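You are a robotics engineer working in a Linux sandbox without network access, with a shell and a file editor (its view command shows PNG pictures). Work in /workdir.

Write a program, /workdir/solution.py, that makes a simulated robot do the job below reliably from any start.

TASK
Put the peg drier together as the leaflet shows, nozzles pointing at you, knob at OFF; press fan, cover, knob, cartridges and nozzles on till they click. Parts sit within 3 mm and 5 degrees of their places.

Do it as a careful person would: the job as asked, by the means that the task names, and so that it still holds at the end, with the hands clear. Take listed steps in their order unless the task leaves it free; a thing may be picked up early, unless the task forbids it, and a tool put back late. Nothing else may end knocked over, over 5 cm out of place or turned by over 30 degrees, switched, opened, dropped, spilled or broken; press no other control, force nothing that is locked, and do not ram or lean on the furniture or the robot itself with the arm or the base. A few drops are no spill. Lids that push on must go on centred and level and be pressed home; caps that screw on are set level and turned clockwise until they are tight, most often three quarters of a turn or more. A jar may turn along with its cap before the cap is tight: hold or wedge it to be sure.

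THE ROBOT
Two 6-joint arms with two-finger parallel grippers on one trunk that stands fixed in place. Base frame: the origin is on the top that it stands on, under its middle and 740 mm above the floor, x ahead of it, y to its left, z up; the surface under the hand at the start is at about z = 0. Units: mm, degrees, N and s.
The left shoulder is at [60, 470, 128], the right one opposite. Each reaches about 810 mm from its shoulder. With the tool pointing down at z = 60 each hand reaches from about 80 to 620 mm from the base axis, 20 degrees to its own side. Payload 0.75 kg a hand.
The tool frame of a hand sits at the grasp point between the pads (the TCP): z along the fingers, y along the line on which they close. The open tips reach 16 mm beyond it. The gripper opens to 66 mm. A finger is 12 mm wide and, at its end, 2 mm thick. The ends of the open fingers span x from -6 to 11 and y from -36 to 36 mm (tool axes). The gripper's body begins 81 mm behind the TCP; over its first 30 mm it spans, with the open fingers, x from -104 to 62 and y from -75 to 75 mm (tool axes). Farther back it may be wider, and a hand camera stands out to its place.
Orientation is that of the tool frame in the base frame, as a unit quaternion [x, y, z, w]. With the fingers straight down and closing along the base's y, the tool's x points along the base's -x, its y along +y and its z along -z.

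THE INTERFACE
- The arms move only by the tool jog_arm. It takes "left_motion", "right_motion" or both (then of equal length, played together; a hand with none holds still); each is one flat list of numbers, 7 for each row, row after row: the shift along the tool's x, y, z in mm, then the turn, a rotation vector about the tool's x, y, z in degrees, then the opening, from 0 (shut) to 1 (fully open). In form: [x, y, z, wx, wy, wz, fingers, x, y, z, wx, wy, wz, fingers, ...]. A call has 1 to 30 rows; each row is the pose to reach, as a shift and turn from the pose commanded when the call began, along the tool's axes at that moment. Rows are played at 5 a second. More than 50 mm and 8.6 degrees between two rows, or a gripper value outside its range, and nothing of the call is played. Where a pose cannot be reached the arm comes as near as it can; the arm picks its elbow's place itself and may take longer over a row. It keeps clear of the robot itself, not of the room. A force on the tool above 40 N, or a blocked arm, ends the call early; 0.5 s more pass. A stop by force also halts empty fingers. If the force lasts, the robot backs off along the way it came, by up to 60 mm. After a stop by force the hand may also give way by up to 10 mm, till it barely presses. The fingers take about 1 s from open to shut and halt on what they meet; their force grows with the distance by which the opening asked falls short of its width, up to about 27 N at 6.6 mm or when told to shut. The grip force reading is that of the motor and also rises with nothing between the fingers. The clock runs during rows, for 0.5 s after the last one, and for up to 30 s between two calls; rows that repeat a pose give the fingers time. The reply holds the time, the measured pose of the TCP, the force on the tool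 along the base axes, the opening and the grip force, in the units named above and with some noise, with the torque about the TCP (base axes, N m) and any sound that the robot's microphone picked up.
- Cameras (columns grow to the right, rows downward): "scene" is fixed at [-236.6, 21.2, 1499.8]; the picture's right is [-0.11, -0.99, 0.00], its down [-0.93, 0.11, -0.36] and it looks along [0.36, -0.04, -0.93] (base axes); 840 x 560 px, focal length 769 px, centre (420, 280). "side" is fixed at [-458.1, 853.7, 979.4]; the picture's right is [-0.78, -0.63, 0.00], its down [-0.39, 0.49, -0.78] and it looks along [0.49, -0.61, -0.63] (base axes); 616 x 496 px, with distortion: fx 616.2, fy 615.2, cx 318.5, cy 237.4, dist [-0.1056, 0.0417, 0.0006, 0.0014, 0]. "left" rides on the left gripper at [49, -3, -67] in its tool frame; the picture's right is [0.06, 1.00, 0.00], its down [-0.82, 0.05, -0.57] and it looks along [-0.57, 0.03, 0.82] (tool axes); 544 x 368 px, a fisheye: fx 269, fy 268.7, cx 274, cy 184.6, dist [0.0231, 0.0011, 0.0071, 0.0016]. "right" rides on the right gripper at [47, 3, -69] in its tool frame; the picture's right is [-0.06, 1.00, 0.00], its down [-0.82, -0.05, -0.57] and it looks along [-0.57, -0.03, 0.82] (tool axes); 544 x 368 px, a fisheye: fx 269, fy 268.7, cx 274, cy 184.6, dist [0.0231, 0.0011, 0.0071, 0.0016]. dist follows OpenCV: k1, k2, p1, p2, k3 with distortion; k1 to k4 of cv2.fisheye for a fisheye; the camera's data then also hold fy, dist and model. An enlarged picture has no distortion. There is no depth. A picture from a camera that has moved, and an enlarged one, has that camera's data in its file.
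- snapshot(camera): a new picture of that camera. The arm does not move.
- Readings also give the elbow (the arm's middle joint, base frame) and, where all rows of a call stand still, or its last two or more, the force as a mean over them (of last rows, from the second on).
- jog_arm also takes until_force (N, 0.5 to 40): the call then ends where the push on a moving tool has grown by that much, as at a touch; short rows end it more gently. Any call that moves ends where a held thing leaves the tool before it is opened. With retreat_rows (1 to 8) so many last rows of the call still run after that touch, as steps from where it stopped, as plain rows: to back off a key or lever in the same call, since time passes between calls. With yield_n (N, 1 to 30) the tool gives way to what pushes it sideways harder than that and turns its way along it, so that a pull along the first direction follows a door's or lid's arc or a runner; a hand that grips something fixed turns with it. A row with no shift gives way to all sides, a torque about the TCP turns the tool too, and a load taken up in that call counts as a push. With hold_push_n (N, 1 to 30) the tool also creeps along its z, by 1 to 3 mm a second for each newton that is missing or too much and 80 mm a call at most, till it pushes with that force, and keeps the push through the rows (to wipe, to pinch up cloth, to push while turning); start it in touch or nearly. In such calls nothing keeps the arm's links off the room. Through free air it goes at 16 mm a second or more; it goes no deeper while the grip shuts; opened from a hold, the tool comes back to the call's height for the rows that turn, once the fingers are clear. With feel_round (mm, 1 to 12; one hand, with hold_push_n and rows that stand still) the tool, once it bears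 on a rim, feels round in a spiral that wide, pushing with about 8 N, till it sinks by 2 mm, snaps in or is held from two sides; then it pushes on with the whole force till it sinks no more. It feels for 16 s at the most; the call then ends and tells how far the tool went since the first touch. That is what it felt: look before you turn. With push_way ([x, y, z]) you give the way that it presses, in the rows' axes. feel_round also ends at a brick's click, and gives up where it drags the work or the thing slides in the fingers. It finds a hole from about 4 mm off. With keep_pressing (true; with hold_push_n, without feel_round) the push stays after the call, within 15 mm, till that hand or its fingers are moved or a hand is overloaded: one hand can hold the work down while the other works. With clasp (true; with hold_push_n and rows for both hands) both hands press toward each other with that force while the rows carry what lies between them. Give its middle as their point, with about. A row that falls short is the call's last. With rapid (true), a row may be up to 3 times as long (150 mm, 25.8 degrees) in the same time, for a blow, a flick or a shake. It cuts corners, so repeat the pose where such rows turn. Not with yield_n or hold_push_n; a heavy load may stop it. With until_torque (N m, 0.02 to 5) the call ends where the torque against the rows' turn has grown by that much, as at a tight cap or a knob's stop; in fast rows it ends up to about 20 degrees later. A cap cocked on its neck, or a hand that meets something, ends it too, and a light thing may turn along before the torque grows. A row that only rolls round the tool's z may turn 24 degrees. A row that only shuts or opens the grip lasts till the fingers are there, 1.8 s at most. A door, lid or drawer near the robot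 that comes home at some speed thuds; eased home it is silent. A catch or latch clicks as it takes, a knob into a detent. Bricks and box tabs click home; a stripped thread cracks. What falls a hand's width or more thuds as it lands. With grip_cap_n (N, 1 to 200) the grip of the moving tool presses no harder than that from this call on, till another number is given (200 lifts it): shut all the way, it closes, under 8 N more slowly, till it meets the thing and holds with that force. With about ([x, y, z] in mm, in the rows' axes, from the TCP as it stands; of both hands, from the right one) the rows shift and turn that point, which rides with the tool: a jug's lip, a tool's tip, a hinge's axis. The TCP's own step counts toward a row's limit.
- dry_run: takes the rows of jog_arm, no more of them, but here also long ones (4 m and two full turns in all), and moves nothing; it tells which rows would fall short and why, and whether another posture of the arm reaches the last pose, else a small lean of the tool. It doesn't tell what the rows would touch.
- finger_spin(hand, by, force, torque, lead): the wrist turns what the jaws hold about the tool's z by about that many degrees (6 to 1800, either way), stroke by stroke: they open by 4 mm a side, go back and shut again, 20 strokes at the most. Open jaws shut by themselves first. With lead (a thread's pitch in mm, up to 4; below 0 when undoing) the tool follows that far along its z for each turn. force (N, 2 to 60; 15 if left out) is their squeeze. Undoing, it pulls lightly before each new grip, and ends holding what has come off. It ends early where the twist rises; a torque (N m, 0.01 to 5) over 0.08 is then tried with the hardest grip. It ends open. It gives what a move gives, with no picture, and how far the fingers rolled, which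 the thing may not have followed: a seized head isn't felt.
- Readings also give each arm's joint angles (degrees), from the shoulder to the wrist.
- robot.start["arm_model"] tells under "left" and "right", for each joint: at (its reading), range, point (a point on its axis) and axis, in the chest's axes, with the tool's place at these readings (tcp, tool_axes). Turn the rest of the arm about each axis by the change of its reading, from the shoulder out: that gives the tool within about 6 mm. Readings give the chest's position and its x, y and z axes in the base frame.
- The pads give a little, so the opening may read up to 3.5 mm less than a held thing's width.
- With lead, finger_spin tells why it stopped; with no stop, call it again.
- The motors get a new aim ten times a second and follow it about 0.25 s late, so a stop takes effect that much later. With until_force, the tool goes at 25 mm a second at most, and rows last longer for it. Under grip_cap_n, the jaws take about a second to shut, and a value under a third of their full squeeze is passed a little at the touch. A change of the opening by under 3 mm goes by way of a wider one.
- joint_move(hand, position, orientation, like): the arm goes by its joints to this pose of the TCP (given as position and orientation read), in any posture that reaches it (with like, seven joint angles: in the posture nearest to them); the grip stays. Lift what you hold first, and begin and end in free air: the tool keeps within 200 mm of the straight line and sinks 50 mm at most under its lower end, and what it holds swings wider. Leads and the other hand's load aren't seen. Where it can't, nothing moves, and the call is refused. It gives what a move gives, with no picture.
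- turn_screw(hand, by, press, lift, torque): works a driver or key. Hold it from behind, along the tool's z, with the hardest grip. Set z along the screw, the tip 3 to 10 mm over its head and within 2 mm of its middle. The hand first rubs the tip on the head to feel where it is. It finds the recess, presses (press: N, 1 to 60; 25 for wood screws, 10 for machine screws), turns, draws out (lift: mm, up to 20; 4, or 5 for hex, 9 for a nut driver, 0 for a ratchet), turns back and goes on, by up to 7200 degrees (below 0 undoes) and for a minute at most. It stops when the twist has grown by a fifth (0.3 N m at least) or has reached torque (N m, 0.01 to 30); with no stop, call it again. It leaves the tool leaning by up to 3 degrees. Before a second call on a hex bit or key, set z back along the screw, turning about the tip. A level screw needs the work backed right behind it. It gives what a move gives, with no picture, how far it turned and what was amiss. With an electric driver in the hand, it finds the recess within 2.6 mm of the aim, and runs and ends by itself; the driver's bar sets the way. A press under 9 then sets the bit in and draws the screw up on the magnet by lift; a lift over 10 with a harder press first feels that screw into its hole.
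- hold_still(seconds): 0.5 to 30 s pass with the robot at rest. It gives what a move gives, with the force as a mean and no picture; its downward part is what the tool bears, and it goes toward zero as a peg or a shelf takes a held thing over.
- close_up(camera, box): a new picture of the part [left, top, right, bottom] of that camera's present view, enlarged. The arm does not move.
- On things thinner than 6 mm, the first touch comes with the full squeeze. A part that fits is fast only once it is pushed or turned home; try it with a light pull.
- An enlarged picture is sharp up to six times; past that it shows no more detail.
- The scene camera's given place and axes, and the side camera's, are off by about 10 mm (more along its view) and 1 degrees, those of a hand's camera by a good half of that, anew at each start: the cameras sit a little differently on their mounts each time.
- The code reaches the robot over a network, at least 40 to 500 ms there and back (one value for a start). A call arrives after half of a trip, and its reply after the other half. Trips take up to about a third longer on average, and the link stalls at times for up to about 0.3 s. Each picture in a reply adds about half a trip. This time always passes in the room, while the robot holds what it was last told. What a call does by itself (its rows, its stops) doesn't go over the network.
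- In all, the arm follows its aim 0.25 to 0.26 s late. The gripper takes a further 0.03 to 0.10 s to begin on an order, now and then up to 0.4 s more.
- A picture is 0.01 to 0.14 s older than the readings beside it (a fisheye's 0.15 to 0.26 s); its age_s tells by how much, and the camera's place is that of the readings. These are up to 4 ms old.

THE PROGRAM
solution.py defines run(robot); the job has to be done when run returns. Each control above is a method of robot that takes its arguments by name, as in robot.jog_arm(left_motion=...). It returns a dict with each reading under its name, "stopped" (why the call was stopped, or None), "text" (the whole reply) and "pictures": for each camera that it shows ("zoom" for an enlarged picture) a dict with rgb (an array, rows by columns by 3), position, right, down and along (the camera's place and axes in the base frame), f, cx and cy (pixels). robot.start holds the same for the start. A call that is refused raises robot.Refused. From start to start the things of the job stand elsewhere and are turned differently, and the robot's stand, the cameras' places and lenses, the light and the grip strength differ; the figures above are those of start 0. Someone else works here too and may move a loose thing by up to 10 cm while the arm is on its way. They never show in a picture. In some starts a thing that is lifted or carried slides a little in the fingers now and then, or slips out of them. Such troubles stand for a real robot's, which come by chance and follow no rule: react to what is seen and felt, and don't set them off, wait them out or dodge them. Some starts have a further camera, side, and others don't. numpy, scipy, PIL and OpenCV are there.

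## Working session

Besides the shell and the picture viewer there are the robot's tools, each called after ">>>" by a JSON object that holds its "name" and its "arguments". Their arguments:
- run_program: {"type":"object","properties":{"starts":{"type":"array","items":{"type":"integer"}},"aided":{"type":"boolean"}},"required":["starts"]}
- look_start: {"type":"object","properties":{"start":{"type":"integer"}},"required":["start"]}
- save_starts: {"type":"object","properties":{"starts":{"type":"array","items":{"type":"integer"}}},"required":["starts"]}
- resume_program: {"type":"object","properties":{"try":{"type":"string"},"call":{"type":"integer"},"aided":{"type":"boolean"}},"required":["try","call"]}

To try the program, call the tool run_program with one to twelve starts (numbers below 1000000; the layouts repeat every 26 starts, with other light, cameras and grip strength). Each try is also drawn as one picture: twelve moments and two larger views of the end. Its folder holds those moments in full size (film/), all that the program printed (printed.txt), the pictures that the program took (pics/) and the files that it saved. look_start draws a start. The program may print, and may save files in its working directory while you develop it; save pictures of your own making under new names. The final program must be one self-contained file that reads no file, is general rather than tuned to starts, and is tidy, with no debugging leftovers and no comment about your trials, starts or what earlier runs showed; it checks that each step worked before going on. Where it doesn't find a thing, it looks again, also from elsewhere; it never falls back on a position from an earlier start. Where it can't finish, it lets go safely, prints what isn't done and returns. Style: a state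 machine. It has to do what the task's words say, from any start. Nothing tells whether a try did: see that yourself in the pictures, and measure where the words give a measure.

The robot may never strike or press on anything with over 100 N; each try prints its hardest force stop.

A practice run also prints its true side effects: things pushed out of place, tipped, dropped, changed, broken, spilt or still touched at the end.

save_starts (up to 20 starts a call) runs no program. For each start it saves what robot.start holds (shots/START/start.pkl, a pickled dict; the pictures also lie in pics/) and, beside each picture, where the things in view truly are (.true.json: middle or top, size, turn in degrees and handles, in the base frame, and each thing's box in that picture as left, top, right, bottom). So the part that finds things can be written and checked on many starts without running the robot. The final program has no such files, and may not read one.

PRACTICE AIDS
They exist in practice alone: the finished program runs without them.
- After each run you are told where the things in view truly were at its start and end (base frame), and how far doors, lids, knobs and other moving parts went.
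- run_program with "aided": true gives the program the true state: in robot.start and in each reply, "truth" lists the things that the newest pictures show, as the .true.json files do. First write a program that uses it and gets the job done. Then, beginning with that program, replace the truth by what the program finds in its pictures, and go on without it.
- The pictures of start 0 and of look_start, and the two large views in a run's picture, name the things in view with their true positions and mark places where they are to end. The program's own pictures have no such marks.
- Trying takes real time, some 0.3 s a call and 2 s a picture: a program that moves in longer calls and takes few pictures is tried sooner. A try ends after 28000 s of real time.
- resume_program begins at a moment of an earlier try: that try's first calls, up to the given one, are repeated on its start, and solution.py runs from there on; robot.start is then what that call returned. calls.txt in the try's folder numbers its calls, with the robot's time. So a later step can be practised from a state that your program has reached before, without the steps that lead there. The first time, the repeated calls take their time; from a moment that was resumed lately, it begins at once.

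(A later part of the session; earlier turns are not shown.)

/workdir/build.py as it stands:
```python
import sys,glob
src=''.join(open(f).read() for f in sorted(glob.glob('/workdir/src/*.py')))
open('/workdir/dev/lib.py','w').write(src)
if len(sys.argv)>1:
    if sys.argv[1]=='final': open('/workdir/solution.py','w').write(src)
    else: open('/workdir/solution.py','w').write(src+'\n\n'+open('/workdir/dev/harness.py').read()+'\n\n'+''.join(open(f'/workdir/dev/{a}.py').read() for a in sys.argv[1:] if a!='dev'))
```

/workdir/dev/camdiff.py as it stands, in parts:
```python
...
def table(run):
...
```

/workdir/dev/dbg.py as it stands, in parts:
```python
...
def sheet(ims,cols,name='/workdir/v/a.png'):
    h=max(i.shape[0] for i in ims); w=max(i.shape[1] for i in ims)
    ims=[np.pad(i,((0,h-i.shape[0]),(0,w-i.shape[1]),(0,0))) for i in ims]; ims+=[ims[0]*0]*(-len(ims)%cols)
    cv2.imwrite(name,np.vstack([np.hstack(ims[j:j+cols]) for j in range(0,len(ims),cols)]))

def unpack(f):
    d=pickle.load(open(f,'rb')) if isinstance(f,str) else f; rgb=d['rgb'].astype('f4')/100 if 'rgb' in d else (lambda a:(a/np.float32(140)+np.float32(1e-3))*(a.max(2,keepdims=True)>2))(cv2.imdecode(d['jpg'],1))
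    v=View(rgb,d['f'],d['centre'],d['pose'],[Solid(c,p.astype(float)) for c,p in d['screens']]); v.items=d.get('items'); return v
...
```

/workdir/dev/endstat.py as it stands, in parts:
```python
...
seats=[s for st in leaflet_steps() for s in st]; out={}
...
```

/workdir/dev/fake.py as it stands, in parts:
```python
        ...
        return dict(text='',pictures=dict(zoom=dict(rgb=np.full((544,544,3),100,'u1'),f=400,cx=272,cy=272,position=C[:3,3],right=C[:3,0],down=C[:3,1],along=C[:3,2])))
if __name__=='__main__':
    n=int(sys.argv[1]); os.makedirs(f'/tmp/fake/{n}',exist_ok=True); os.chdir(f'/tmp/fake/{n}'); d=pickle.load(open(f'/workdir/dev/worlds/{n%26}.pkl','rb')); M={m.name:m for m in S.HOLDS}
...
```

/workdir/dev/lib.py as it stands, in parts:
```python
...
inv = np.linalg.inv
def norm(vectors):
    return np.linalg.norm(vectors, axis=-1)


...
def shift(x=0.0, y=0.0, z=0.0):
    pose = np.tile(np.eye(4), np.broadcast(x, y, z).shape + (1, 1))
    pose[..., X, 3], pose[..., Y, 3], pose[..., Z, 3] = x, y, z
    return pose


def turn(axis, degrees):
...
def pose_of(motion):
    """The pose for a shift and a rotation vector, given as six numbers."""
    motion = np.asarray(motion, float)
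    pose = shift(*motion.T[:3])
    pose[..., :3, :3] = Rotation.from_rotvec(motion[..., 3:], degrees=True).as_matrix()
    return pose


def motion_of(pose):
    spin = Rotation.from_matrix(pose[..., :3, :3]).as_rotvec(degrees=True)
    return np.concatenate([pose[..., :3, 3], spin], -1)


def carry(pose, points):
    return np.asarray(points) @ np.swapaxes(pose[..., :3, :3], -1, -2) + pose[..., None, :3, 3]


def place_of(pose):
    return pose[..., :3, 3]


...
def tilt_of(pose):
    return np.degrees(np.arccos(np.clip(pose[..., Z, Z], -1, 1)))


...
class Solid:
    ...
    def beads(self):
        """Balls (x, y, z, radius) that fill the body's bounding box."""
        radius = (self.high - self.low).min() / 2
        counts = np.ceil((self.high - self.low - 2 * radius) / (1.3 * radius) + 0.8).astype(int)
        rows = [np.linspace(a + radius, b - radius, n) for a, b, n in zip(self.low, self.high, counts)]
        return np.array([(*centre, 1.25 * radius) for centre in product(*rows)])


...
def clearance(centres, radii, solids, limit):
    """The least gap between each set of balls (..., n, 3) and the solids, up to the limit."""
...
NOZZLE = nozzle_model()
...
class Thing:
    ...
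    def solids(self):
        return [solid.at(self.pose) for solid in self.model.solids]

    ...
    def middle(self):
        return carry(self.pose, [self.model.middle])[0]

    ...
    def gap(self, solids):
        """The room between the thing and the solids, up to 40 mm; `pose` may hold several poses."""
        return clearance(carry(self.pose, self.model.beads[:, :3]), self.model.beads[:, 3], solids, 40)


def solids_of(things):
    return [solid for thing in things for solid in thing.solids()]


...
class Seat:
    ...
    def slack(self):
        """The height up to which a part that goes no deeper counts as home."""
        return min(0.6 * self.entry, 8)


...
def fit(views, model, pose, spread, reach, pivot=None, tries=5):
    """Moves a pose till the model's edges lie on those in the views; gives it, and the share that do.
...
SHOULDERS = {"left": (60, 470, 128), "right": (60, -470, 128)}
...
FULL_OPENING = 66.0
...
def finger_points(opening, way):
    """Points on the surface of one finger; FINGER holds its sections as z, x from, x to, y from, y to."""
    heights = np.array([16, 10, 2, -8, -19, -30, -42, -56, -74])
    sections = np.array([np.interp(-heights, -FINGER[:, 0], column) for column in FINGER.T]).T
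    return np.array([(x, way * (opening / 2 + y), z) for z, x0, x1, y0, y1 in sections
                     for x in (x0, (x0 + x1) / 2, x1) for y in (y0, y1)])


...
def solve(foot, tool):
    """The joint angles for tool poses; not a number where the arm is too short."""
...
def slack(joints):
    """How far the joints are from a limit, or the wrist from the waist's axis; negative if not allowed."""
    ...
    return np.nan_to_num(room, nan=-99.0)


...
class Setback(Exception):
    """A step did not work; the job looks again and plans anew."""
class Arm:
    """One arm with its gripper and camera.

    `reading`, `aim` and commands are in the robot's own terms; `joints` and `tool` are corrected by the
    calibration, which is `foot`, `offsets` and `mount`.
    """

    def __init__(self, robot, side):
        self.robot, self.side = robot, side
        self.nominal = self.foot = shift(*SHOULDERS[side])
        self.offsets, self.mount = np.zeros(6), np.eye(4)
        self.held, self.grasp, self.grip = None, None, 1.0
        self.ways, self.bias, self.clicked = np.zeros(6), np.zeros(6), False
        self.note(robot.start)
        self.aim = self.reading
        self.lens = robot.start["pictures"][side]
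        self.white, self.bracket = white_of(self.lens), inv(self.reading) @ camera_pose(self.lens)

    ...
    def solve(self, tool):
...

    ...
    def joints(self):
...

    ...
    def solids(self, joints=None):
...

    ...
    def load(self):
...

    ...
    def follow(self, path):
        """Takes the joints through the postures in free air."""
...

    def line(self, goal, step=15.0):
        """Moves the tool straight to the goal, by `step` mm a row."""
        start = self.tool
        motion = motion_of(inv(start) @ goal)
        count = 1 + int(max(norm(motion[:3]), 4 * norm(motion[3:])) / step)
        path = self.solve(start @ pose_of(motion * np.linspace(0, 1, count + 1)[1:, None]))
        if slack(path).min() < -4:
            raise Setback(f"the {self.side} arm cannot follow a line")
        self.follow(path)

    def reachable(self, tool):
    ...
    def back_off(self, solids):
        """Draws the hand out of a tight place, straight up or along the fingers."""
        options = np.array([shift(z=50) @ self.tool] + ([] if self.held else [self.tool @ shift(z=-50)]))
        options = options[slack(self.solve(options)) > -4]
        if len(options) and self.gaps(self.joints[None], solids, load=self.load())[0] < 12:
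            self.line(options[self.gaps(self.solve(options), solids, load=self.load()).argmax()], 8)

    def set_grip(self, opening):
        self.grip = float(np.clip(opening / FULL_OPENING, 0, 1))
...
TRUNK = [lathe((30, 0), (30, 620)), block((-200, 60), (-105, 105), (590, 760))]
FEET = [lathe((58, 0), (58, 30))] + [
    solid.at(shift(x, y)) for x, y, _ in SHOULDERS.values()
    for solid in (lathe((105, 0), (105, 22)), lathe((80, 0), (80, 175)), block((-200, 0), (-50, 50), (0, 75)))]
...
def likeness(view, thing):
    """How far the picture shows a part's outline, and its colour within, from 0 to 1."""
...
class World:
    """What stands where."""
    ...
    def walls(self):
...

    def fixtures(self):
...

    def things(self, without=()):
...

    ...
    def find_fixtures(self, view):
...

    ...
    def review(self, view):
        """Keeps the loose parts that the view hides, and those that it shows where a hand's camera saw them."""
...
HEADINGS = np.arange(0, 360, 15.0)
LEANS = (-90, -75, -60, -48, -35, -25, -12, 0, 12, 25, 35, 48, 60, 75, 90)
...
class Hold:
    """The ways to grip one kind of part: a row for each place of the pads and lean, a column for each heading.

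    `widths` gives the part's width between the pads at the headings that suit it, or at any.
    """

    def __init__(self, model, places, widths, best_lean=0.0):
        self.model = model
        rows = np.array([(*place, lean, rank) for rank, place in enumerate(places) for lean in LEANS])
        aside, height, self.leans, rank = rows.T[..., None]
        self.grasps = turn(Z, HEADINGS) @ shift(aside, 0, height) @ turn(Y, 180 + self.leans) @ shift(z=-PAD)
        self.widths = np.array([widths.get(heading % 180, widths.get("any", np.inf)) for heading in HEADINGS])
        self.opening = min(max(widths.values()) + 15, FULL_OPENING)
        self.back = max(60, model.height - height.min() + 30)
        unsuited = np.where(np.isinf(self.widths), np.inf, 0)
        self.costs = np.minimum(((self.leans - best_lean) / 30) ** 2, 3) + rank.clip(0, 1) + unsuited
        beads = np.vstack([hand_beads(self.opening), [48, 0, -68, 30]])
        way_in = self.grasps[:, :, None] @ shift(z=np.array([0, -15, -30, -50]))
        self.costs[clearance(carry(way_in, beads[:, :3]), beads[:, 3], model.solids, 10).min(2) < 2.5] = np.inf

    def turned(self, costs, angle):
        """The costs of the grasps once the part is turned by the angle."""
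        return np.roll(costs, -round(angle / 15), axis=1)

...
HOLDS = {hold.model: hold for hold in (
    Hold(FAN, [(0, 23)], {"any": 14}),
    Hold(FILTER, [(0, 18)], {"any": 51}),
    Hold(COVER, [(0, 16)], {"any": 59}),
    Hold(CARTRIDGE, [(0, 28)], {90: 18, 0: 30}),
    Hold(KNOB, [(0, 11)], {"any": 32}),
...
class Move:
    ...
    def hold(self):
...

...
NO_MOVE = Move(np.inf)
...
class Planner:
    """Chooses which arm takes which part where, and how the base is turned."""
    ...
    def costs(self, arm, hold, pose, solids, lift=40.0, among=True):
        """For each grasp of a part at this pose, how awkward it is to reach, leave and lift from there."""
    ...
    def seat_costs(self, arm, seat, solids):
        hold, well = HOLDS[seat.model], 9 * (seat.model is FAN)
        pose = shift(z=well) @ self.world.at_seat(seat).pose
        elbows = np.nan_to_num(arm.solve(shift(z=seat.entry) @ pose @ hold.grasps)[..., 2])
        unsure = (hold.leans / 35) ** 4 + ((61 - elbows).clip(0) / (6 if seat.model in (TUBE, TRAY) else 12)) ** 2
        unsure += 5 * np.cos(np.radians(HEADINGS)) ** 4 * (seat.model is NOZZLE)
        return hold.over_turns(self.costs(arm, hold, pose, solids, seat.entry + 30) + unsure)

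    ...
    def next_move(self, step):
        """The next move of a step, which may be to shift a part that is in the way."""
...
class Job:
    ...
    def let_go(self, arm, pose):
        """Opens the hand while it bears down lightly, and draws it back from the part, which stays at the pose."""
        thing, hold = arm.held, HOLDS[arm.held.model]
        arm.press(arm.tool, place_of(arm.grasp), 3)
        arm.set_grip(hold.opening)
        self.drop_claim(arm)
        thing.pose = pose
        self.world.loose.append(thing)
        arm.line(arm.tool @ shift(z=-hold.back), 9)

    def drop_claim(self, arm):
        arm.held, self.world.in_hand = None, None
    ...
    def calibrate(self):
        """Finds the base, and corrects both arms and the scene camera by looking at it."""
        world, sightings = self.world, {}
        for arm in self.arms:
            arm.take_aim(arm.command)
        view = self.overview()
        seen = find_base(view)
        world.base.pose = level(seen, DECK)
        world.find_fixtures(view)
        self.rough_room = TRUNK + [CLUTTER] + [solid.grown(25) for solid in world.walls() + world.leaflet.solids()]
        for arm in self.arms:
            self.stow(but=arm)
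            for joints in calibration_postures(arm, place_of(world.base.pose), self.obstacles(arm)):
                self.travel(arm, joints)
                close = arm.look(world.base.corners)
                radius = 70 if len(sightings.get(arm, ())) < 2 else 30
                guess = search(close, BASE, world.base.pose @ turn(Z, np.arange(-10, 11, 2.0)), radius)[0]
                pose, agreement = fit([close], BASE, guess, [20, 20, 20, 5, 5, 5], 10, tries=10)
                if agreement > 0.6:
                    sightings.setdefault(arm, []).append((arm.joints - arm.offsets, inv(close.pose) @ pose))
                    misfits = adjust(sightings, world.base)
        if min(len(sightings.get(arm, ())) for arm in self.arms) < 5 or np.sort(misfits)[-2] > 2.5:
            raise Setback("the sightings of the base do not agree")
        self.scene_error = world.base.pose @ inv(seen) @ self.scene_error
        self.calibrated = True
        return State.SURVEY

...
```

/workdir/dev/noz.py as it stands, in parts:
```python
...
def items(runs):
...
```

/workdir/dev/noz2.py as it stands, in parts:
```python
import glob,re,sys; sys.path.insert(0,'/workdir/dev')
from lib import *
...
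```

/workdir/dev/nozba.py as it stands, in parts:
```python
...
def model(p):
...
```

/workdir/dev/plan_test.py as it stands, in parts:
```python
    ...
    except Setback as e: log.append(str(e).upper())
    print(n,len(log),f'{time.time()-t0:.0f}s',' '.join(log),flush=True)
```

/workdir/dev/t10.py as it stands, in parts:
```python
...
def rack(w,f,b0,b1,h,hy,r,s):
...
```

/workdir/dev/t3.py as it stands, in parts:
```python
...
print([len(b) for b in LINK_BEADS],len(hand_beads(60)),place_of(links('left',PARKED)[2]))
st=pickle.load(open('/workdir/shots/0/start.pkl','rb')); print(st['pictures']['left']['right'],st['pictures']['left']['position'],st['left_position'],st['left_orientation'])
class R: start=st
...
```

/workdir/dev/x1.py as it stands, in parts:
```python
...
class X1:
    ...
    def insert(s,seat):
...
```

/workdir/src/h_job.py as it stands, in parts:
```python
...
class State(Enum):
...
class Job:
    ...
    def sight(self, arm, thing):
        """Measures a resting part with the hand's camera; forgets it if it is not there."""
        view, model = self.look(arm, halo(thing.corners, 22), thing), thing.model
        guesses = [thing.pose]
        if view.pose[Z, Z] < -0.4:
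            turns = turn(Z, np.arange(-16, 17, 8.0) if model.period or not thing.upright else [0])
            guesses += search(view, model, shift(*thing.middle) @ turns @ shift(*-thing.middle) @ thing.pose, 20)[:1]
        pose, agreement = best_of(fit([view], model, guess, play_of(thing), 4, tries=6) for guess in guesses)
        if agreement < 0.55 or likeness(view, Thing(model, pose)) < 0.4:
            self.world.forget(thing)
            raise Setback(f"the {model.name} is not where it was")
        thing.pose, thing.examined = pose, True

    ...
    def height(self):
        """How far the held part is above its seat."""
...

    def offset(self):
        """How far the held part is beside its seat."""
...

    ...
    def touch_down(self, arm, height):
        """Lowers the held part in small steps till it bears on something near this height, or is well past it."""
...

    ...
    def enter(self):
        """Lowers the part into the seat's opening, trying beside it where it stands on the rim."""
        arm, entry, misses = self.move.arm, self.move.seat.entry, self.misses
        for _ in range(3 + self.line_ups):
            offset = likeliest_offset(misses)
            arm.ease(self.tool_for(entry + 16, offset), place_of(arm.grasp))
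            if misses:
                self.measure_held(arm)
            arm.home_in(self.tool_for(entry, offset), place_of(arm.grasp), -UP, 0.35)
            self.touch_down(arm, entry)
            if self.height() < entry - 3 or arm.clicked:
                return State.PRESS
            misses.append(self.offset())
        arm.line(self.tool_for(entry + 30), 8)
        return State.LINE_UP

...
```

View /workdir/v/a.png

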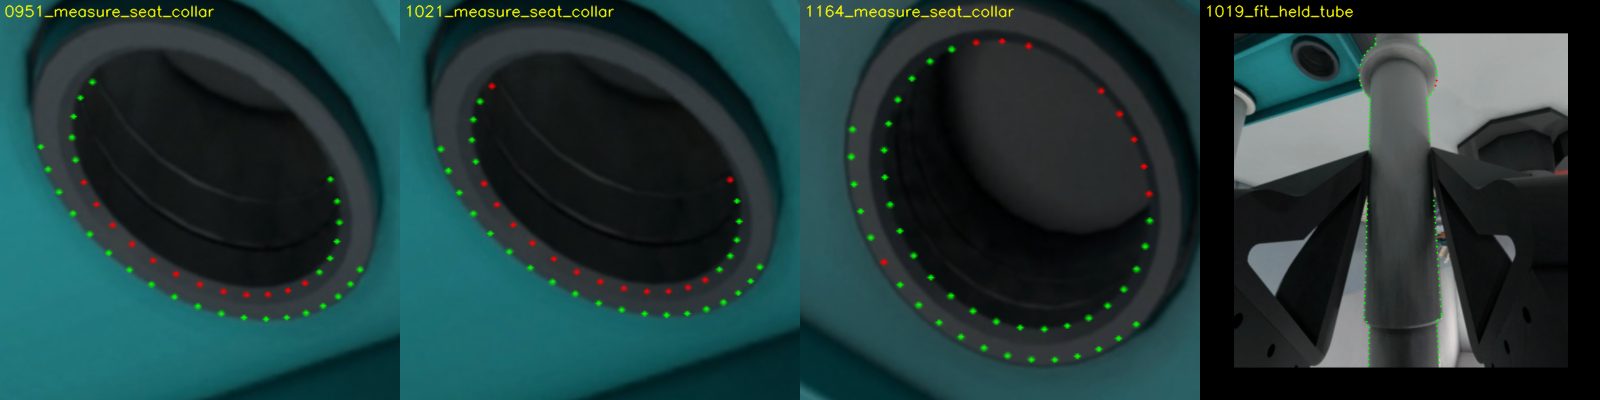

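```bash
cd /workdir; export OMP_NUM_THREADS=1; grep -v 'setbacks 0' /tmp/fuzz/out1.txt | cut -c1-60,120-250; wc -l /tmp/fuzz/out1.txt; cat > dev/plot.py <<'E'
import sys; sys.path.insert(0,'/workdir/dev')
from dbg import *
M={m.name:m for m in HOLDS}
def world(n):
    d=pickle.load(open(f'/tmp/fake/{n}/world.pkl','rb')); w=World(); w.table.pose,w.leaflet.pose,w.rack.pose,w.base.pose=d['fix']; w.loose=[Thing(M[k],p) for k,p in d['loose']]; return w
def plot(w,text=''):
    im=np.full((460,660,3),230,'u1'); px=lambda c:np.int32(np.column_stack([(650-c[:,1])/2,(800-c[:,0])/2]))
    C={'teal':(160,160,0),'green':(0,160,0),'red':(0,0,220),'orange':(0,130,255),'any':(90,90,90)}
    cv2.polylines(im,[cv2.convexHull(px(w.table.corners))],True,(0,0,0))
    for s in FEET+solids_of([w.leaflet,w.rack,w.base]): cv2.polylines(im,[cv2.convexHull(px(s.corners))],True,(60,60,60))
    for t in w.loose:
        for s in t.solids(): cv2.fillConvexPoly(im,cv2.convexHull(px(s.corners)),C[t.model.shade])
        if not t.upright: cv2.putText(im,'L',tuple(px(t.middle[None])[0]+8),0,.4,(0,0,0))
    cv2.putText(im,text,(4,16),0,.6,(0,0,0)); return im
if __name__=='__main__': sheet([plot(world(n),n) for n in sys.argv[1:]],2)
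E
python dev/plot.py 37 47 48 59; for n in 37 47 48 59 63 69; do echo $n; grep -m2 -B2 SETB /tmp/fake/$n/log.txt | cut -c1-120 | head -3; done
```

```text
37 Not done: cartridge, knob, tray, tray, tube, tube, tube,  setbacks 42
47 Not done: fan, filter, cover, cartridge, cartridge, knob,, nozzle calls 139 t=184 cpu=170 setbacks 42
48 Not done: cartridge, knob, tray, tray, tube, tube, tube,  setbacks 42
59 Not done: cartridge, knob, tray, tray, tube, tube, tube,  setbacks 42
63 The drier is put together. calls 804 t=1037 cpu=57 setbac
69 The drier is put together. calls 956 t=1249 cpu=50 setbac
45 /tmp/fuzz/out1.txt
37
    fit 0212_check_cartridge a=1.00 [0. 0. 0. 0. 0. 0.]
PLAN #212 t=286
  SETBACK no cartridge can be brought to its place #212
47
SEARCH #71 t=110
PLAN #71 t=110
  SETBACK no fan can be brought to its place #71
48
    fit 0218_check_cartridge a=1.00 [ 0.  0.  0.  0.  0. -0.]
PLAN #218 t=299
  SETBACK no cartridge can be brought to its place #218
59
    fit 0219_check_cartridge a=1.00 [ 0. -0.  0.  0.  0. -0.]
PLAN #219 t=294
  SETBACK no cartridge can be brought to its place #219
63
    opening 28.5
SET_DOWN #525 t=681
  SETBACK no clear way for the right arm #525
69
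    opening 32.5
SET_DOWN #859 t=1122
  SETBACK no clear way for the right arm #859
```

View /workdir/v/a.png

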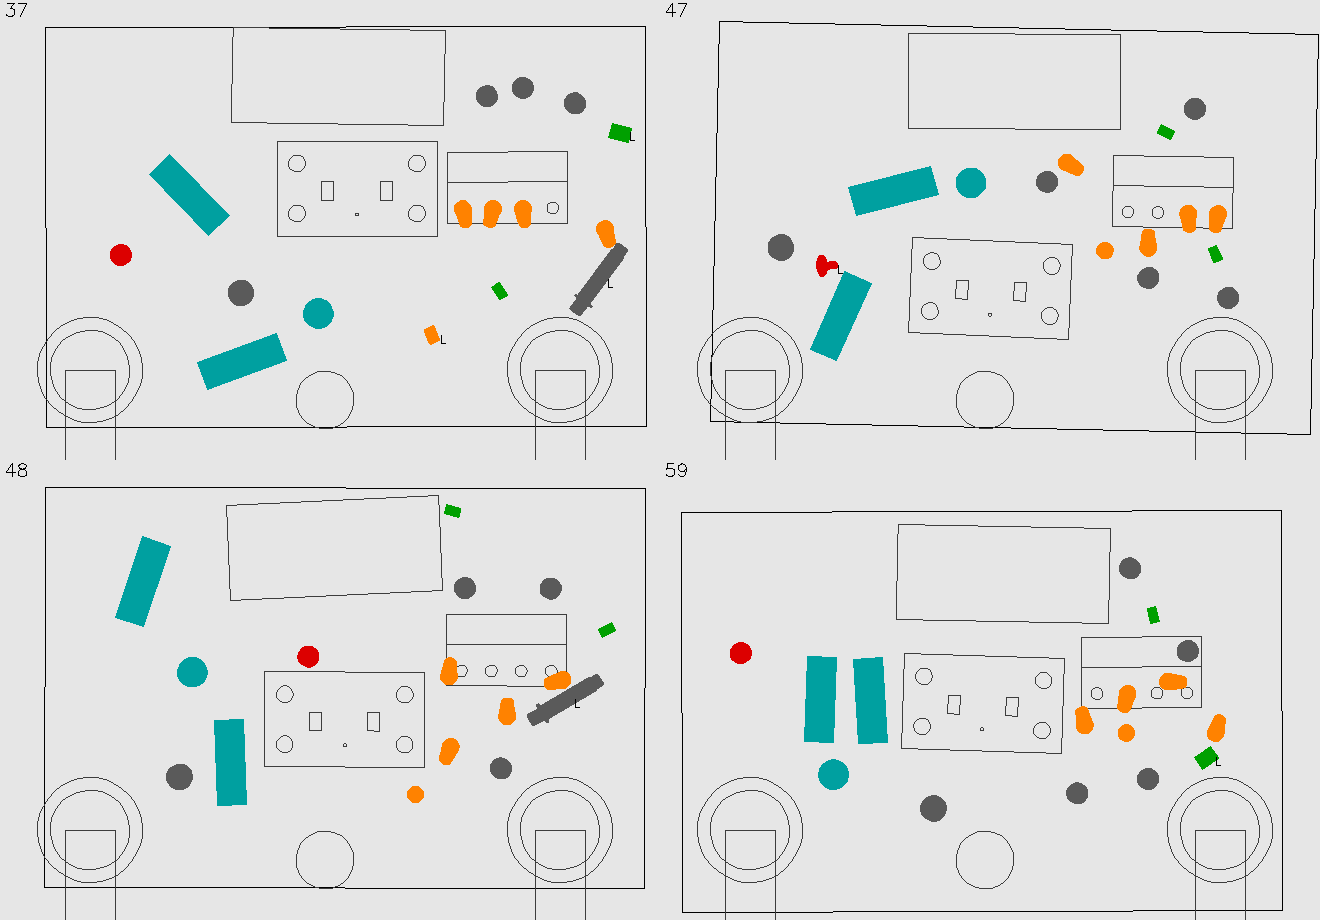

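```bash
cd /workdir; export OMP_NUM_THREADS=1; for f in runs/02[2346]_start*/log.txt; do awk -v f=${f:5:13} '/^[A-Z]/{st=$1} /^  == /{cur=$2" "$3} /SETBACK/&&(/left the tool/||/slipped/||/not show in/){print f,st,cur,substr($0,11,60); w=2} /^  == /&&w>0{w--; if(w==1)print "      next:",substr($0,6,70)}' $f; done; grep -c thud runs/02[2346]_start*/texts.txt | grep -v ':0'
```

```text
022_start10/l TURN_BASE left cover stopped in row 2 (left hand): the held thing left the tool; 
      next: left fan [211. 378.  16.] tilt 0 lean 12 head 330.0 cost -0.7 seat [  
022_start20/l TURN_BASE left tray stopped in row 3 (left hand): the held thing left the tool; 
      next: left tray [425. 301.   7.] tilt 0 lean 0 head 90.0 cost 4.5 table [425
022_start20/l SET_DOWN left tray stopped in row 11 (left hand): the held thing left the tool;
      next: left tray [319. 273.   8.] tilt 0 lean 0 head 90.0 cost 11.0 table [15
022_start23/l PICK left tray stopped in row 6 (left hand): the held thing left the tool; 
      next: left tray [403. 423.   9.] tilt 0 lean 0 head 270.0 cost 3.4 seat [-12
022_start23/l SET_DOWN right tube stopped in row 1 (right hand): the held thing left the tool;
      next: right tube [ 491. -586.   21.] tilt 90 lean 90 head 165.0 cost 16.2 ta
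022_start24/l LINE_UP left tray stopped in row 9 (left hand): the held thing left the tool; 
      next: left tray [478. 277.   8.] tilt 0 lean 0 head 270.0 cost 3.6 seat [-12
022_start24/l PICK left tray stopped in row 6 (left hand): the held thing left the tool; 
      next: left tray [475. 279.   8.] tilt 0 lean 0 head 270.0 cost 8.2 seat [-12
022_start5/lo LINE_UP right knob the knob does not show in the hand #433
      next: right knob [ 387. -328.   21.] tilt 0 lean 0 head 150.0 cost 2.4 table
023_start59/l LINE_UP left tray stopped in row 10 (left hand): the held thing left the tool;
      next: left tray [337. 242.   8.] tilt 0 lean 12 head 270.0 cost 3.4 seat [-1
023_start71/l PICK left nozzle stopped in row 6 (left hand): the held thing left the tool; 
      next: right nozzle [ 248. -454.   43.] tilt 0 lean -12 head 300.0 cost 2.1 t
024_start139/ TURN_BASE left fan stopped in row 3 (left hand): the held thing left the tool; 
      next: left fan [410. 331.  15.] tilt 0 lean 12 head 135.0 cost -0.8 seat [  
024_start139/ SET_DOWN right nozzle stopped in row 1 (right hand): the held thing left the tool;
      next: right nozzle [ 550. -541.   16.] tilt 88 lean -48 head 345.0 cost 4.1 
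024_start148/ SET_DOWN right nozzle stopped in row 1 (right hand): the held thing left the tool;
      next: right nozzle [ 243. -239.   16.] tilt 88 lean -48 head 330.0 cost 6.2 
024_start151/ LINE_UP right tray stopped in row 1 (right hand): the held thing left the tool;
      next: right tray [395.  54.   8.] tilt 0 lean 12 head 270.0 cost 4.2 seat [1
026_start150/ TURN_BASE left tray stopped in row 3 (left hand): the held thing left the tool; 
      next: left tray [472. 499.   6.] tilt 0 lean 0 head 90.0 cost 4.4 table [470
026_start154/ TURN_BASE right tube stopped in row 3 (right hand): the held thing left the tool;
      next: right tube [ 397. -510.   81.] tilt 0 lean -12 head 45.0 cost 1.2 tabl
```

```bash
cd /workdir; export OMP_NUM_THREADS=1; cat > /tmp/e3.py <<'E'
import sys; sys.path.insert(0,'/workdir/dev'); from ed import sub
sub('src/f_plan.py','''        self.costs[clearance(carry(way_in, beads[:, :3]), beads[:, 3], model.solids, 10).min(2) < 2.5] = np.inf
''','''        self.costs[clearance(carry(way_in, beads[:, :3]), beads[:, 3], model.solids, 10).min(2) < 2.5] = np.inf
        shanks = [[finger_points(width, way)[18:] for way in (-1, 1)] for width in self.widths.clip(0, FULL_OPENING)]
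        shanks = carry(self.grasps, np.reshape(shanks, (len(HEADINGS), -1, 3)))
        self.costs[clearance(shanks, np.zeros(1), model.solids, 10) < 1] = np.inf
''')
sub('src/d_arm.py','''    def line(self, goal, step=15.0):
        """Moves the tool straight to the goal, by `step` mm a row."""
        start = self.tool
        motion = motion_of(inv(start) @ goal)
        count = 1 + int(max(norm(motion[:3]), 4 * norm(motion[3:])) / step)
        path = self.solve(start @ pose_of(motion * np.linspace(0, 1, count + 1)[1:, None]))
        if slack(path).min() < -4:
            raise Setback(f"the {self.side} arm cannot follow a line")
        self.follow(path)
''','''    def line(self, goal, step=15.0, least=1.0):
        """Moves the tool straight toward the goal, by `step` mm a row; there must be room for the least share."""
        start = self.tool
        motion = motion_of(inv(start) @ goal)
        count = 1 + int(max(norm(motion[:3]), 4 * norm(motion[3:])) / step)
        path = self.solve(start @ pose_of(motion * np.linspace(0, 1, count + 1)[:, None]))
        gaps = self.gaps(np.nan_to_num(path), self.bounds)
        free = np.cumprod((slack(path) > -4)[1:] & (gaps[1:] > min(gaps[0] - 1, -4)))
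        if free.mean() < least:
            raise Setback(f"the {self.side} arm has no room for a straight move")
        self.follow(path[1:1 + free.sum()])
''')
sub('src/d_arm.py','''        self.held, self.grasp, self.grip = None, None, 1.0
''','''        self.held, self.grasp, self.grip, self.bounds = None, None, 1.0, []
''')
sub('src/d_arm.py','''    calibration, which is `foot`, `offsets` and `mount`.
''','''    calibration, which is `foot`, `offsets` and `mount`. Straight moves stop short of the solids in `bounds`.
''')
sub('src/d_arm.py','''        options = options[slack(self.solve(options)) > -4]
        if len(options) and self.gaps(self.joints[None], solids, load=self.load())[0] < 12:
            self.line(options[self.gaps(self.solve(options), solids, load=self.load()).argmax()], 8)
''','''        options = options[slack(self.solve(options)) > -4]
        gap, *gaps = self.gaps(np.vstack([self.joints, self.solve(options)]), solids, load=self.load())
        if gap < min(12, max(gaps, default=-np.inf) + 2):
            self.line(options[np.argmax(gaps)], 8)
''')
sub('src/h_job.py','''        arm.line(arm.tool @ shift(z=-hold.back), 9)

    def drop_claim''','''        arm.line(arm.tool @ shift(z=-hold.back), 9, 0.3)

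    def drop_claim''')
sub('src/h_job.py','''            world.find_fixtures(view)
        world.review(view)
''','''            world.find_fixtures(view)
        for arm in self.arms:
            arm.bounds = world.walls() + TRUNK + world.leaflet.solids()
        world.review(view)
''')
E
python /tmp/e3.py; cp dev/lib.py /tmp/lib_old.py; python build.py dev; grep -n -A22 'def clearance' src/a_geometry.py; cat > /tmp/t.py <<'E'
import sys; sys.path[:0]=['/workdir/dev','/tmp']
import lib,lib_old,numpy as np
for a,b in zip([*lib.HOLDS.values(),lib.HOOK],[*lib_old.HOLDS.values(),lib_old.HOOK]):
    lost=np.isfinite(b.costs)&~np.isfinite(a.costs); print(a.model.name,np.isfinite(b.costs).sum(),np.isfinite(a.costs).sum(),sorted({int(a.leans[i,0]) for i,j in zip(*np.nonzero(lost))}),'ok leans',sorted({int(a.leans[i,0]) for i,j in zip(*np.nonzero(np.isfinite(a.costs)))}))
E
python /tmp/t.py
```

```text
140:def clearance(centres, radii, solids, limit):
141-    """The least gap between each set of balls (..., n, 3) and the solids, up to the limit."""
142-    points = centres.reshape(-1, 3)
143-    radii = np.broadcast_to(radii, centres.shape[:-1]).ravel()
144-    gaps = np.full(len(points), float(limit))
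145-    reach = limit + radii.max()
146-    low, high = points.min(0) - reach, points.max(0) + reach
147-    for solid in solids:
148-        if (solid.high > low).all() and (solid.low < high).all():
149-            beyond = np.maximum(solid.low - points, points - solid.high)
150-            beyond = np.maximum(np.maximum(beyond[:, X], beyond[:, Y]), beyond[:, Z])
151-            near = np.flatnonzero(beyond - radii < gaps)
152-            distance = np.maximum(solid.heights(points[near]).max(1), beyond[near])
153-            gaps[near] = np.minimum(gaps[near], distance - radii[near])
154-    return gaps.reshape(centres.shape[:-1]).min(-1)
fan 360 360 [] ok leans [-90, -75, -60, -48, -35, -25, -12, 0, 12, 25, 35, 48, 60, 75, 90]
filter 360 360 [] ok leans [-90, -75, -60, -48, -35, -25, -12, 0, 12, 25, 35, 48, 60, 75, 90]
cover 360 360 [] ok leans [-90, -75, -60, -48, -35, -25, -12, 0, 12, 25, 35, 48, 60, 75, 90]
cartridge 60 60 [] ok leans [-90, -75, -60, -48, -35, -25, -12, 0, 12, 25, 35, 48, 60, 75, 90]
knob 360 360 [] ok leans [-90, -75, -60, -48, -35, -25, -12, 0, 12, 25, 35, 48, 60, 75, 90]
tray 54 54 [] ok leans [-90, -25, -12, 0, 12, 25, 35, 48, 60, 75, 90]
tube 720 720 [] ok leans [-90, -75, -60, -48, -35, -25, -12, 0, 12, 25, 35, 48, 60, 75, 90]
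nozzle 225 195 [-60, -48, -35, -25, -12, 0, 25, 35, 48, 60] ok leans [-90, -75, -60, -48, -35, -25, -12, 0, 12, 25, 35, 48, 60, 75, 90]
inside of a tray 126 126 [] ok leans [-12, 0, 12, 25, 35, 48, 60]
```

```bash
cd /workdir; export OMP_NUM_THREADS=1; cat > /tmp/e4.py <<'E'
import sys; sys.path.insert(0,'/workdir/dev'); from ed import sub
sub('src/f_plan.py','''        self.costs[clearance(shanks, np.zeros(1), model.solids, 10) < 1] = np.inf
''','''        self.twists = (1.5 - clearance(shanks, np.zeros(1), model.solids, 10)).clip(0)
''')
sub('src/f_plan.py','''        unsure += 5 * np.cos(np.radians(HEADINGS)) ** 4 * (seat.model is NOZZLE)
''','''        unsure += 5 * (np.cos(np.radians(HEADINGS)) ** 4 + hold.twists) * (seat.model is NOZZLE)
''')
sub('src/f_plan.py','''    `widths` gives the part's width between the pads at the headings that suit it, or at any.
''','''    `widths` gives the part's width between the pads at the headings that suit it, or at any. `twists` tells how
    far the shut fingers would push on the part above their pads, and so turn it.
''')
E
python /tmp/e4.py; python build.py dev; cat > /tmp/t.py <<'E'
import sys; sys.path[:0]=['/workdir/dev','/tmp']
from lib import *
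h=HOLDS[NOZZLE]
for i,l in enumerate(LEANS): print(str(l).rjust(4),np.where(np.isfinite(h.costs[i]),h.twists[i],99)[12:].round(1).tolist())
E
python /tmp/t.py; cat > dev/lie.py <<'E'
"""can the planner bring a lying part to its seat, from random free places?"""
import sys,time; sys.path.insert(0,'/workdir/dev')
from dbg import *
class R: start=pickle.load(open('/workdir/shots/0/start.pkl','rb'))
d=pickle.load(open('/workdir/dev/worlds/0.pkl','rb')); rng=np.random.default_rng(1); N=int(sys.argv[1])
for model in [m for m in HOLDS if m.name in sys.argv[2:]]:
  for k,rest in enumerate(model.lies):
    out=[]; t0=time.time()
    while len(out)<N:
        w=World(); w.table.pose,w.leaflet.pose,w.rack.pose,w.base.pose=d['fix']; seat=next(s for s in w.seats if s.model is model)
        for s in w.seats[:w.seats.index(seat)]: s.filled=True
        t=Thing(model,shift(rng.uniform(100,560),rng.uniform(-520,520))@turn(Z,rng.uniform(0,360))@rest)
        if t.gap(w.fixtures()+w.things())<35: continue
        w.loose=[t]; P=Planner(w,[Arm(R,s) for s in SHOULDERS]); p0=t.middle; way=''
        for i in range(5):
            m=P.next_move([seat])
            if m is NO_MOVE: way+='X'+str(p0[:2].astype(int)); break
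            if m.seat: way+='S'; break
            t.pose=m.goal; way+='u' if t.upright else 'l'
        out.append(way)
    print(model.name,k,out,f'{time.time()-t0:.0f}s',flush=True)
E
timeout 550 python dev/lie.py 8 fan filter cover cartridge knob
```

```text
 -90 [0.0, 0.0, 0.0, 0.0, 0.0, 0.0, 0.0, 0.0, 0.0, 0.0, 0.0, 0.0]
 -75 [0.0, 0.0, 0.0, 0.0, 0.0, 0.0, 0.0, 0.0, 0.0, 0.0, 0.0, 0.0]
 -60 [0.0, 0.0, 0.0, 0.0, 0.0, 0.0, 0.0, 0.0, 0.0, 0.0, 0.0, 0.0]
 -48 [1.3, 0.1, 0.0, 0.0, 0.0, 0.0, 0.0, 0.0, 0.0, 0.0, 0.0, 0.3]
 -35 [99.0, 99.0, 1.6, 0.1, 0.0, 0.0, 0.0, 0.0, 0.0, 0.1, 1.6, 99.0]
 -25 [99.0, 99.0, 99.0, 2.1, 0.0, 0.0, 0.0, 0.0, 0.0, 2.2, 99.0, 99.0]
 -12 [99.0, 99.0, 99.0, 99.0, 1.6, 0.0, 0.0, 0.0, 1.6, 99.0, 99.0, 99.0]
   0 [99.0, 99.0, 99.0, 99.0, 3.3, 0.0, 0.0, 0.0, 3.2, 99.0, 99.0, 99.0]
  12 [99.0, 99.0, 99.0, 99.0, 99.0, 0.0, 0.0, 0.0, 99.0, 99.0, 99.0, 99.0]
  25 [99.0, 99.0, 99.0, 99.0, 99.0, 0.0, 0.0, 0.0, 99.0, 99.0, 99.0, 99.0]
  35 [99.0, 99.0, 99.0, 99.0, 99.0, 0.0, 0.0, 0.0, 99.0, 99.0, 99.0, 99.0]
  48 [3.1, 99.0, 99.0, 99.0, 99.0, 99.0, 99.0, 99.0, 99.0, 99.0, 99.0, 99.0]
  60 [0.3, 1.0, 1.2, 99.0, 99.0, 99.0, 99.0, 99.0, 99.0, 99.0, 1.3, 0.9]
  75 [0.0, 0.0, 0.0, 0.0, 99.0, 0.0, 0.0, 0.0, 99.0, 0.0, 0.0, 0.0]
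  90 [0.0, 0.0, 0.0, 0.0, 0.0, 0.0, 0.0, 0.0, 0.0, 0.0, 0.0, 0.0]
fan 0 ['X[335 468]', 'X[112 263]', 'X[251 299]', 'X[ 193 -247]', 'X[228 -15]', 'X[ 227 -352]', 'X[118  29]', 'X[128 146]'] 7s
filter 0 ['S', 'uS', 'lS', 'uS', 'S', 'S', 'S', 'S'] 4s
cover 0 ['S', 'S', 'S', 'lS', 'S', 'S', 'lS', 'S'] 3s
cartridge 0 ['S', 'uS', 'lS', 'S', 'lS', 'S', 'S', 'lS'] 4s
cartridge 1 ['S', 'S', 'uS', 'S', 'S', 'uS', 'S', 'X[ 232 -418]'] 1s
knob 0 ['uS', 'luS', 'luS', 'S', 'uS', 'S', 'luS', 'S'] 17s
```

```bash
cd /workdir; export OMP_NUM_THREADS=1; cat > /tmp/t.py <<'E'
import sys,re,glob,time; sys.path[:0]=['/workdir/dev','/tmp']
from dbg import *
M={m.name:m for m in HOLDS}
for d in sorted(glob.glob('/workdir/runs/02[346]_start*')):
    best={}
    for m in re.finditer(r'fit (\d+_sight_\w+) a=(\S+)',open(d+'/log.txt').read()): best[m[1]]=max(best.get(m[1],0),float(m[2]))
    for k,a in best.items():
        if a<.7:
            v=unpack(f'{d}/fits/{k}.pkl'); model,p=M[v.items[0][0]],v.items[0][1]; t=time.time()
            q,b=fit([v],model,p,[8,8,6,6,6,10],8,tries=10)
            print(d[14:],k,a,'->',round(b,2),'like',round(likeness(v,Thing(model,q)),2),(place_of(q)-place_of(p)).round(),'tilt',round(tilt_of(p)),round(tilt_of(q)))
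E
python /tmp/t.py
```

```text
023_start57 0072_sight_fan 0 -> 0.0 like 0.0 [0. 0. 0.] tilt 0 0
023_start58 0509_sight_tray 0 -> 0.02 like 0.0 [10.  3. -3.] tilt 0 2
023_start59 0076_sight_fan 0 -> 0.0 like 0.0 [0. 0. 0.] tilt 0 0
024_start142 0510_sight_tray 0.24 -> 0.24 like 0.29 [-0. -0.  0.] tilt 0 0
024_start147 0087_sight_tray 0.28 -> 0.35 like 0.73 [-9. -1. -0.] tilt 0 1
024_start150 0739_sight_cartridge 0.35 -> 1.0 like 1.0 [ 5. -9.  8.] tilt 8 1
024_start154 0147_sight_filter 0.68 -> 0.83 like 0.85 [-0. -2. -3.] tilt 1 1
026_start138 0524_sight_tray 0.08 -> 0.62 like 0.44 [-18.   7.   0.] tilt 0 1
026_start146 0125_sight_filter 0.11 -> 0.09 like 0.38 [10.  7. -4.] tilt 0 1
026_start178 0211_sight_cover 0.53 -> 0.98 like 1.0 [-3.  6.  3.] tilt 0 16
026_start178 0232_sight_cover 0.4 -> 0.99 like 1.0 [-6. 11.  4.] tilt 4 18
026_start178 0258_sight_cover 0.36 -> 1.0 like 1.0 [-5. 10.  6.] tilt 4 19
```

```bash
cd /workdir; export OMP_NUM_THREADS=1; cat > /tmp/e5.py <<'E'
import sys; sys.path.insert(0,'/workdir/dev'); from ed import sub
sub('src/h_job.py','''        if agreement < 0.55 or likeness(view, Thing(model, pose)) < 0.4:
''','''        if agreement < 0.7:
            crooked = fit([view], model, pose, [8, 8, 6, 6, 6, 10], 8, tries=10)
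            pose, agreement = crooked if crooked[1] > 0.85 else (pose, agreement)
        if agreement < 0.55 or likeness(view, Thing(model, pose)) < 0.4:
''')
sub('src/h_job.py','''            self.touch_down(arm, entry)
            if self.height() < entry - 3 or arm.clicked:
                return State.PRESS
            misses.append(self.offset())
''','''            if norm(self.offset() - offset) < 2.2:
                self.touch_down(arm, entry)
                if self.height() < entry - 3 or arm.clicked:
                    return State.PRESS
                misses.append(self.offset())
''')
E
python /tmp/e5.py; python build.py dev; grep -B12 -A6 'SETBACK a pose' runs/026_start150/log.txt | cut -c1-250 | grep -v ease; grep -A1 '^#394 ' runs/026_start150/texts.txt | cut -c1-500;  grep -B12 -A12 'SETBACK no clear' runs/026_start154/log.txt | cut -c1-150 | grep -v ease; grep -B10 -A8 'SETBACK the fingers did' runs/026_start142/log.txt | cut -c1-150
```

```text
    fit 0386_check_cartridge a=0.60 [ 0.36  1.79 -0.7   0.04 -1.67 -1.28]
PLAN #386 t=621
  == right cartridge [ 181. -400.   20.] tilt 0 lean 12 head 270.0 cost 1.1 seat [58.1 -4.5  0. ] cpu 0.2
APPROACH #386 t=621
    fit 0389_sight_cartridge a=0.90 [-1.56  1.13 -1.75  1.46 -1.19  0.1 ]
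    fit 0389_sight_cartridge a=0.90 [ 0.15  0.65 -1.75  1.46 -1.18  0.1 ]
PICK #389 t=629
   ! right hand out of reach, approached as far as the arm can: row 2 (row 2: the arm would meet the robot's body; short by 4.0 mm and 0.0 degrees)
  SETBACK a pose was out of reach #394
    opening 45.1
RECOVER #394 t=635
SURVEY #397 t=639
    missing [] base [329.36 -15.45  62.  ] -87.4
SEARCH #407 t=646
PLAN #407 t=646
#394 jog_arm {'right_motion': (2, [0.037, 0.5, 8.281, -0.219, 0.146, 0.143, 0.682])}
time_s: 635.3 | right hand out of reach, approached as far as the arm can: row 2 (row 2: the arm would meet the robot's body; short by 4.0 mm and 0.0 degrees)
PLAN #1283 t=1677
  == right nozzle [ 196. -237.   15.] tilt 89 lean -48 head 210.0 cost 7.6 table [125. -60.   0.] cpu 1.5
APPROACH #1283 t=1677
    fit 1286_sight_nozzle a=0.98 [-0.56 -0.13 -0.8  -2.19 -1.02  0.78]
    fit 1286_sight_nozzle a=0.98 [-0.56 -0.13 -0.8  -2.19 -1.02  0.78]
PICK #1286 t=1685
    opening 32.7
SET_DOWN #1293 t=1695
  SETBACK no clear way for the right arm #1293
RECOVER #1293 t=1695
SURVEY #1296 t=1704
    missing [] base [300.82  28.61  62.  ] -91.5
SEARCH #1310 t=1712
PLAN #1310 t=1712
  == right nozzle [ 196. -237.   14.] tilt 89 lean -48 head 210.0 cost 1.1 table [ 260. -240.    0.] cpu 0.5
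SET_DOWN #1310 t=1712
    fit 1313_fit_held_nozzle a=0.93 [ 0.84 -0.28 -2.5   0.15  1.27 -0.34]
      touch(0) #1315-1319 [4.55 1.83 0.93 0.85 0.66] off [-1.01  0.51] [-0.08  2.2 ] F [-2. -3. 14.]
      press(3,) #1320 miss [ 0.17  0.19 -0.1 ] rot [ 0.06  0.   -0.48] F [ 2. -1. 10.]
    fit 1324_sight_nozzle a=0.99 [ 0.9  -2.14  0.52 -0.12  0.33  5.56]
PLAN #63 t=133
  == right fan [215.  74.  16.] tilt 0 lean 12 head 285.0 cost -0.3 seat [  0.  45. -20.] cpu 0.2
APPROACH #63 t=133
    fit 0067_sight_fan a=0.89 [ 0.44  0.08 -0.43  0.01 -0.01  0.  ]
    fit 0067_sight_fan a=0.89 [-0.38 -0.09 -0.43  0.01 -0.01  0.  ]
PICK #67 t=160
      ease #69 miss [-0.2   0.75  0.  ] rot [ 0.05 -0.02  0.07] F [1. 3. 5.]
      ease #70 miss [ 0.43 -0.15  0.42] rot [ 0.04 -0.02  0.08] F [1. 4. 4.]
      ease #71 miss [-0.54 -0.89 -0.61] rot [-0.15  0.1   0.1 ] F [2. 2. 4.]
      ease #72 miss [-0.42 -1.16 -2.1 ] rot [ 0.17 -0.43  0.06] F [ -5. -16.   1.]
  SETBACK the fingers did not shut on the fan #73
    opening 0.0
RECOVER #73 t=168
SURVEY #76 t=172
    missing [] base [392.76 -34.89  62.  ] -92.1
SEARCH #83 t=182
PLAN #83 t=182
  == right fan [162.  45.  16.] tilt 0 lean 12 head 0.0 cost -0.3 seat [  0.  45. -20.] cpu 0.2
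APPROACH #83 t=182
```

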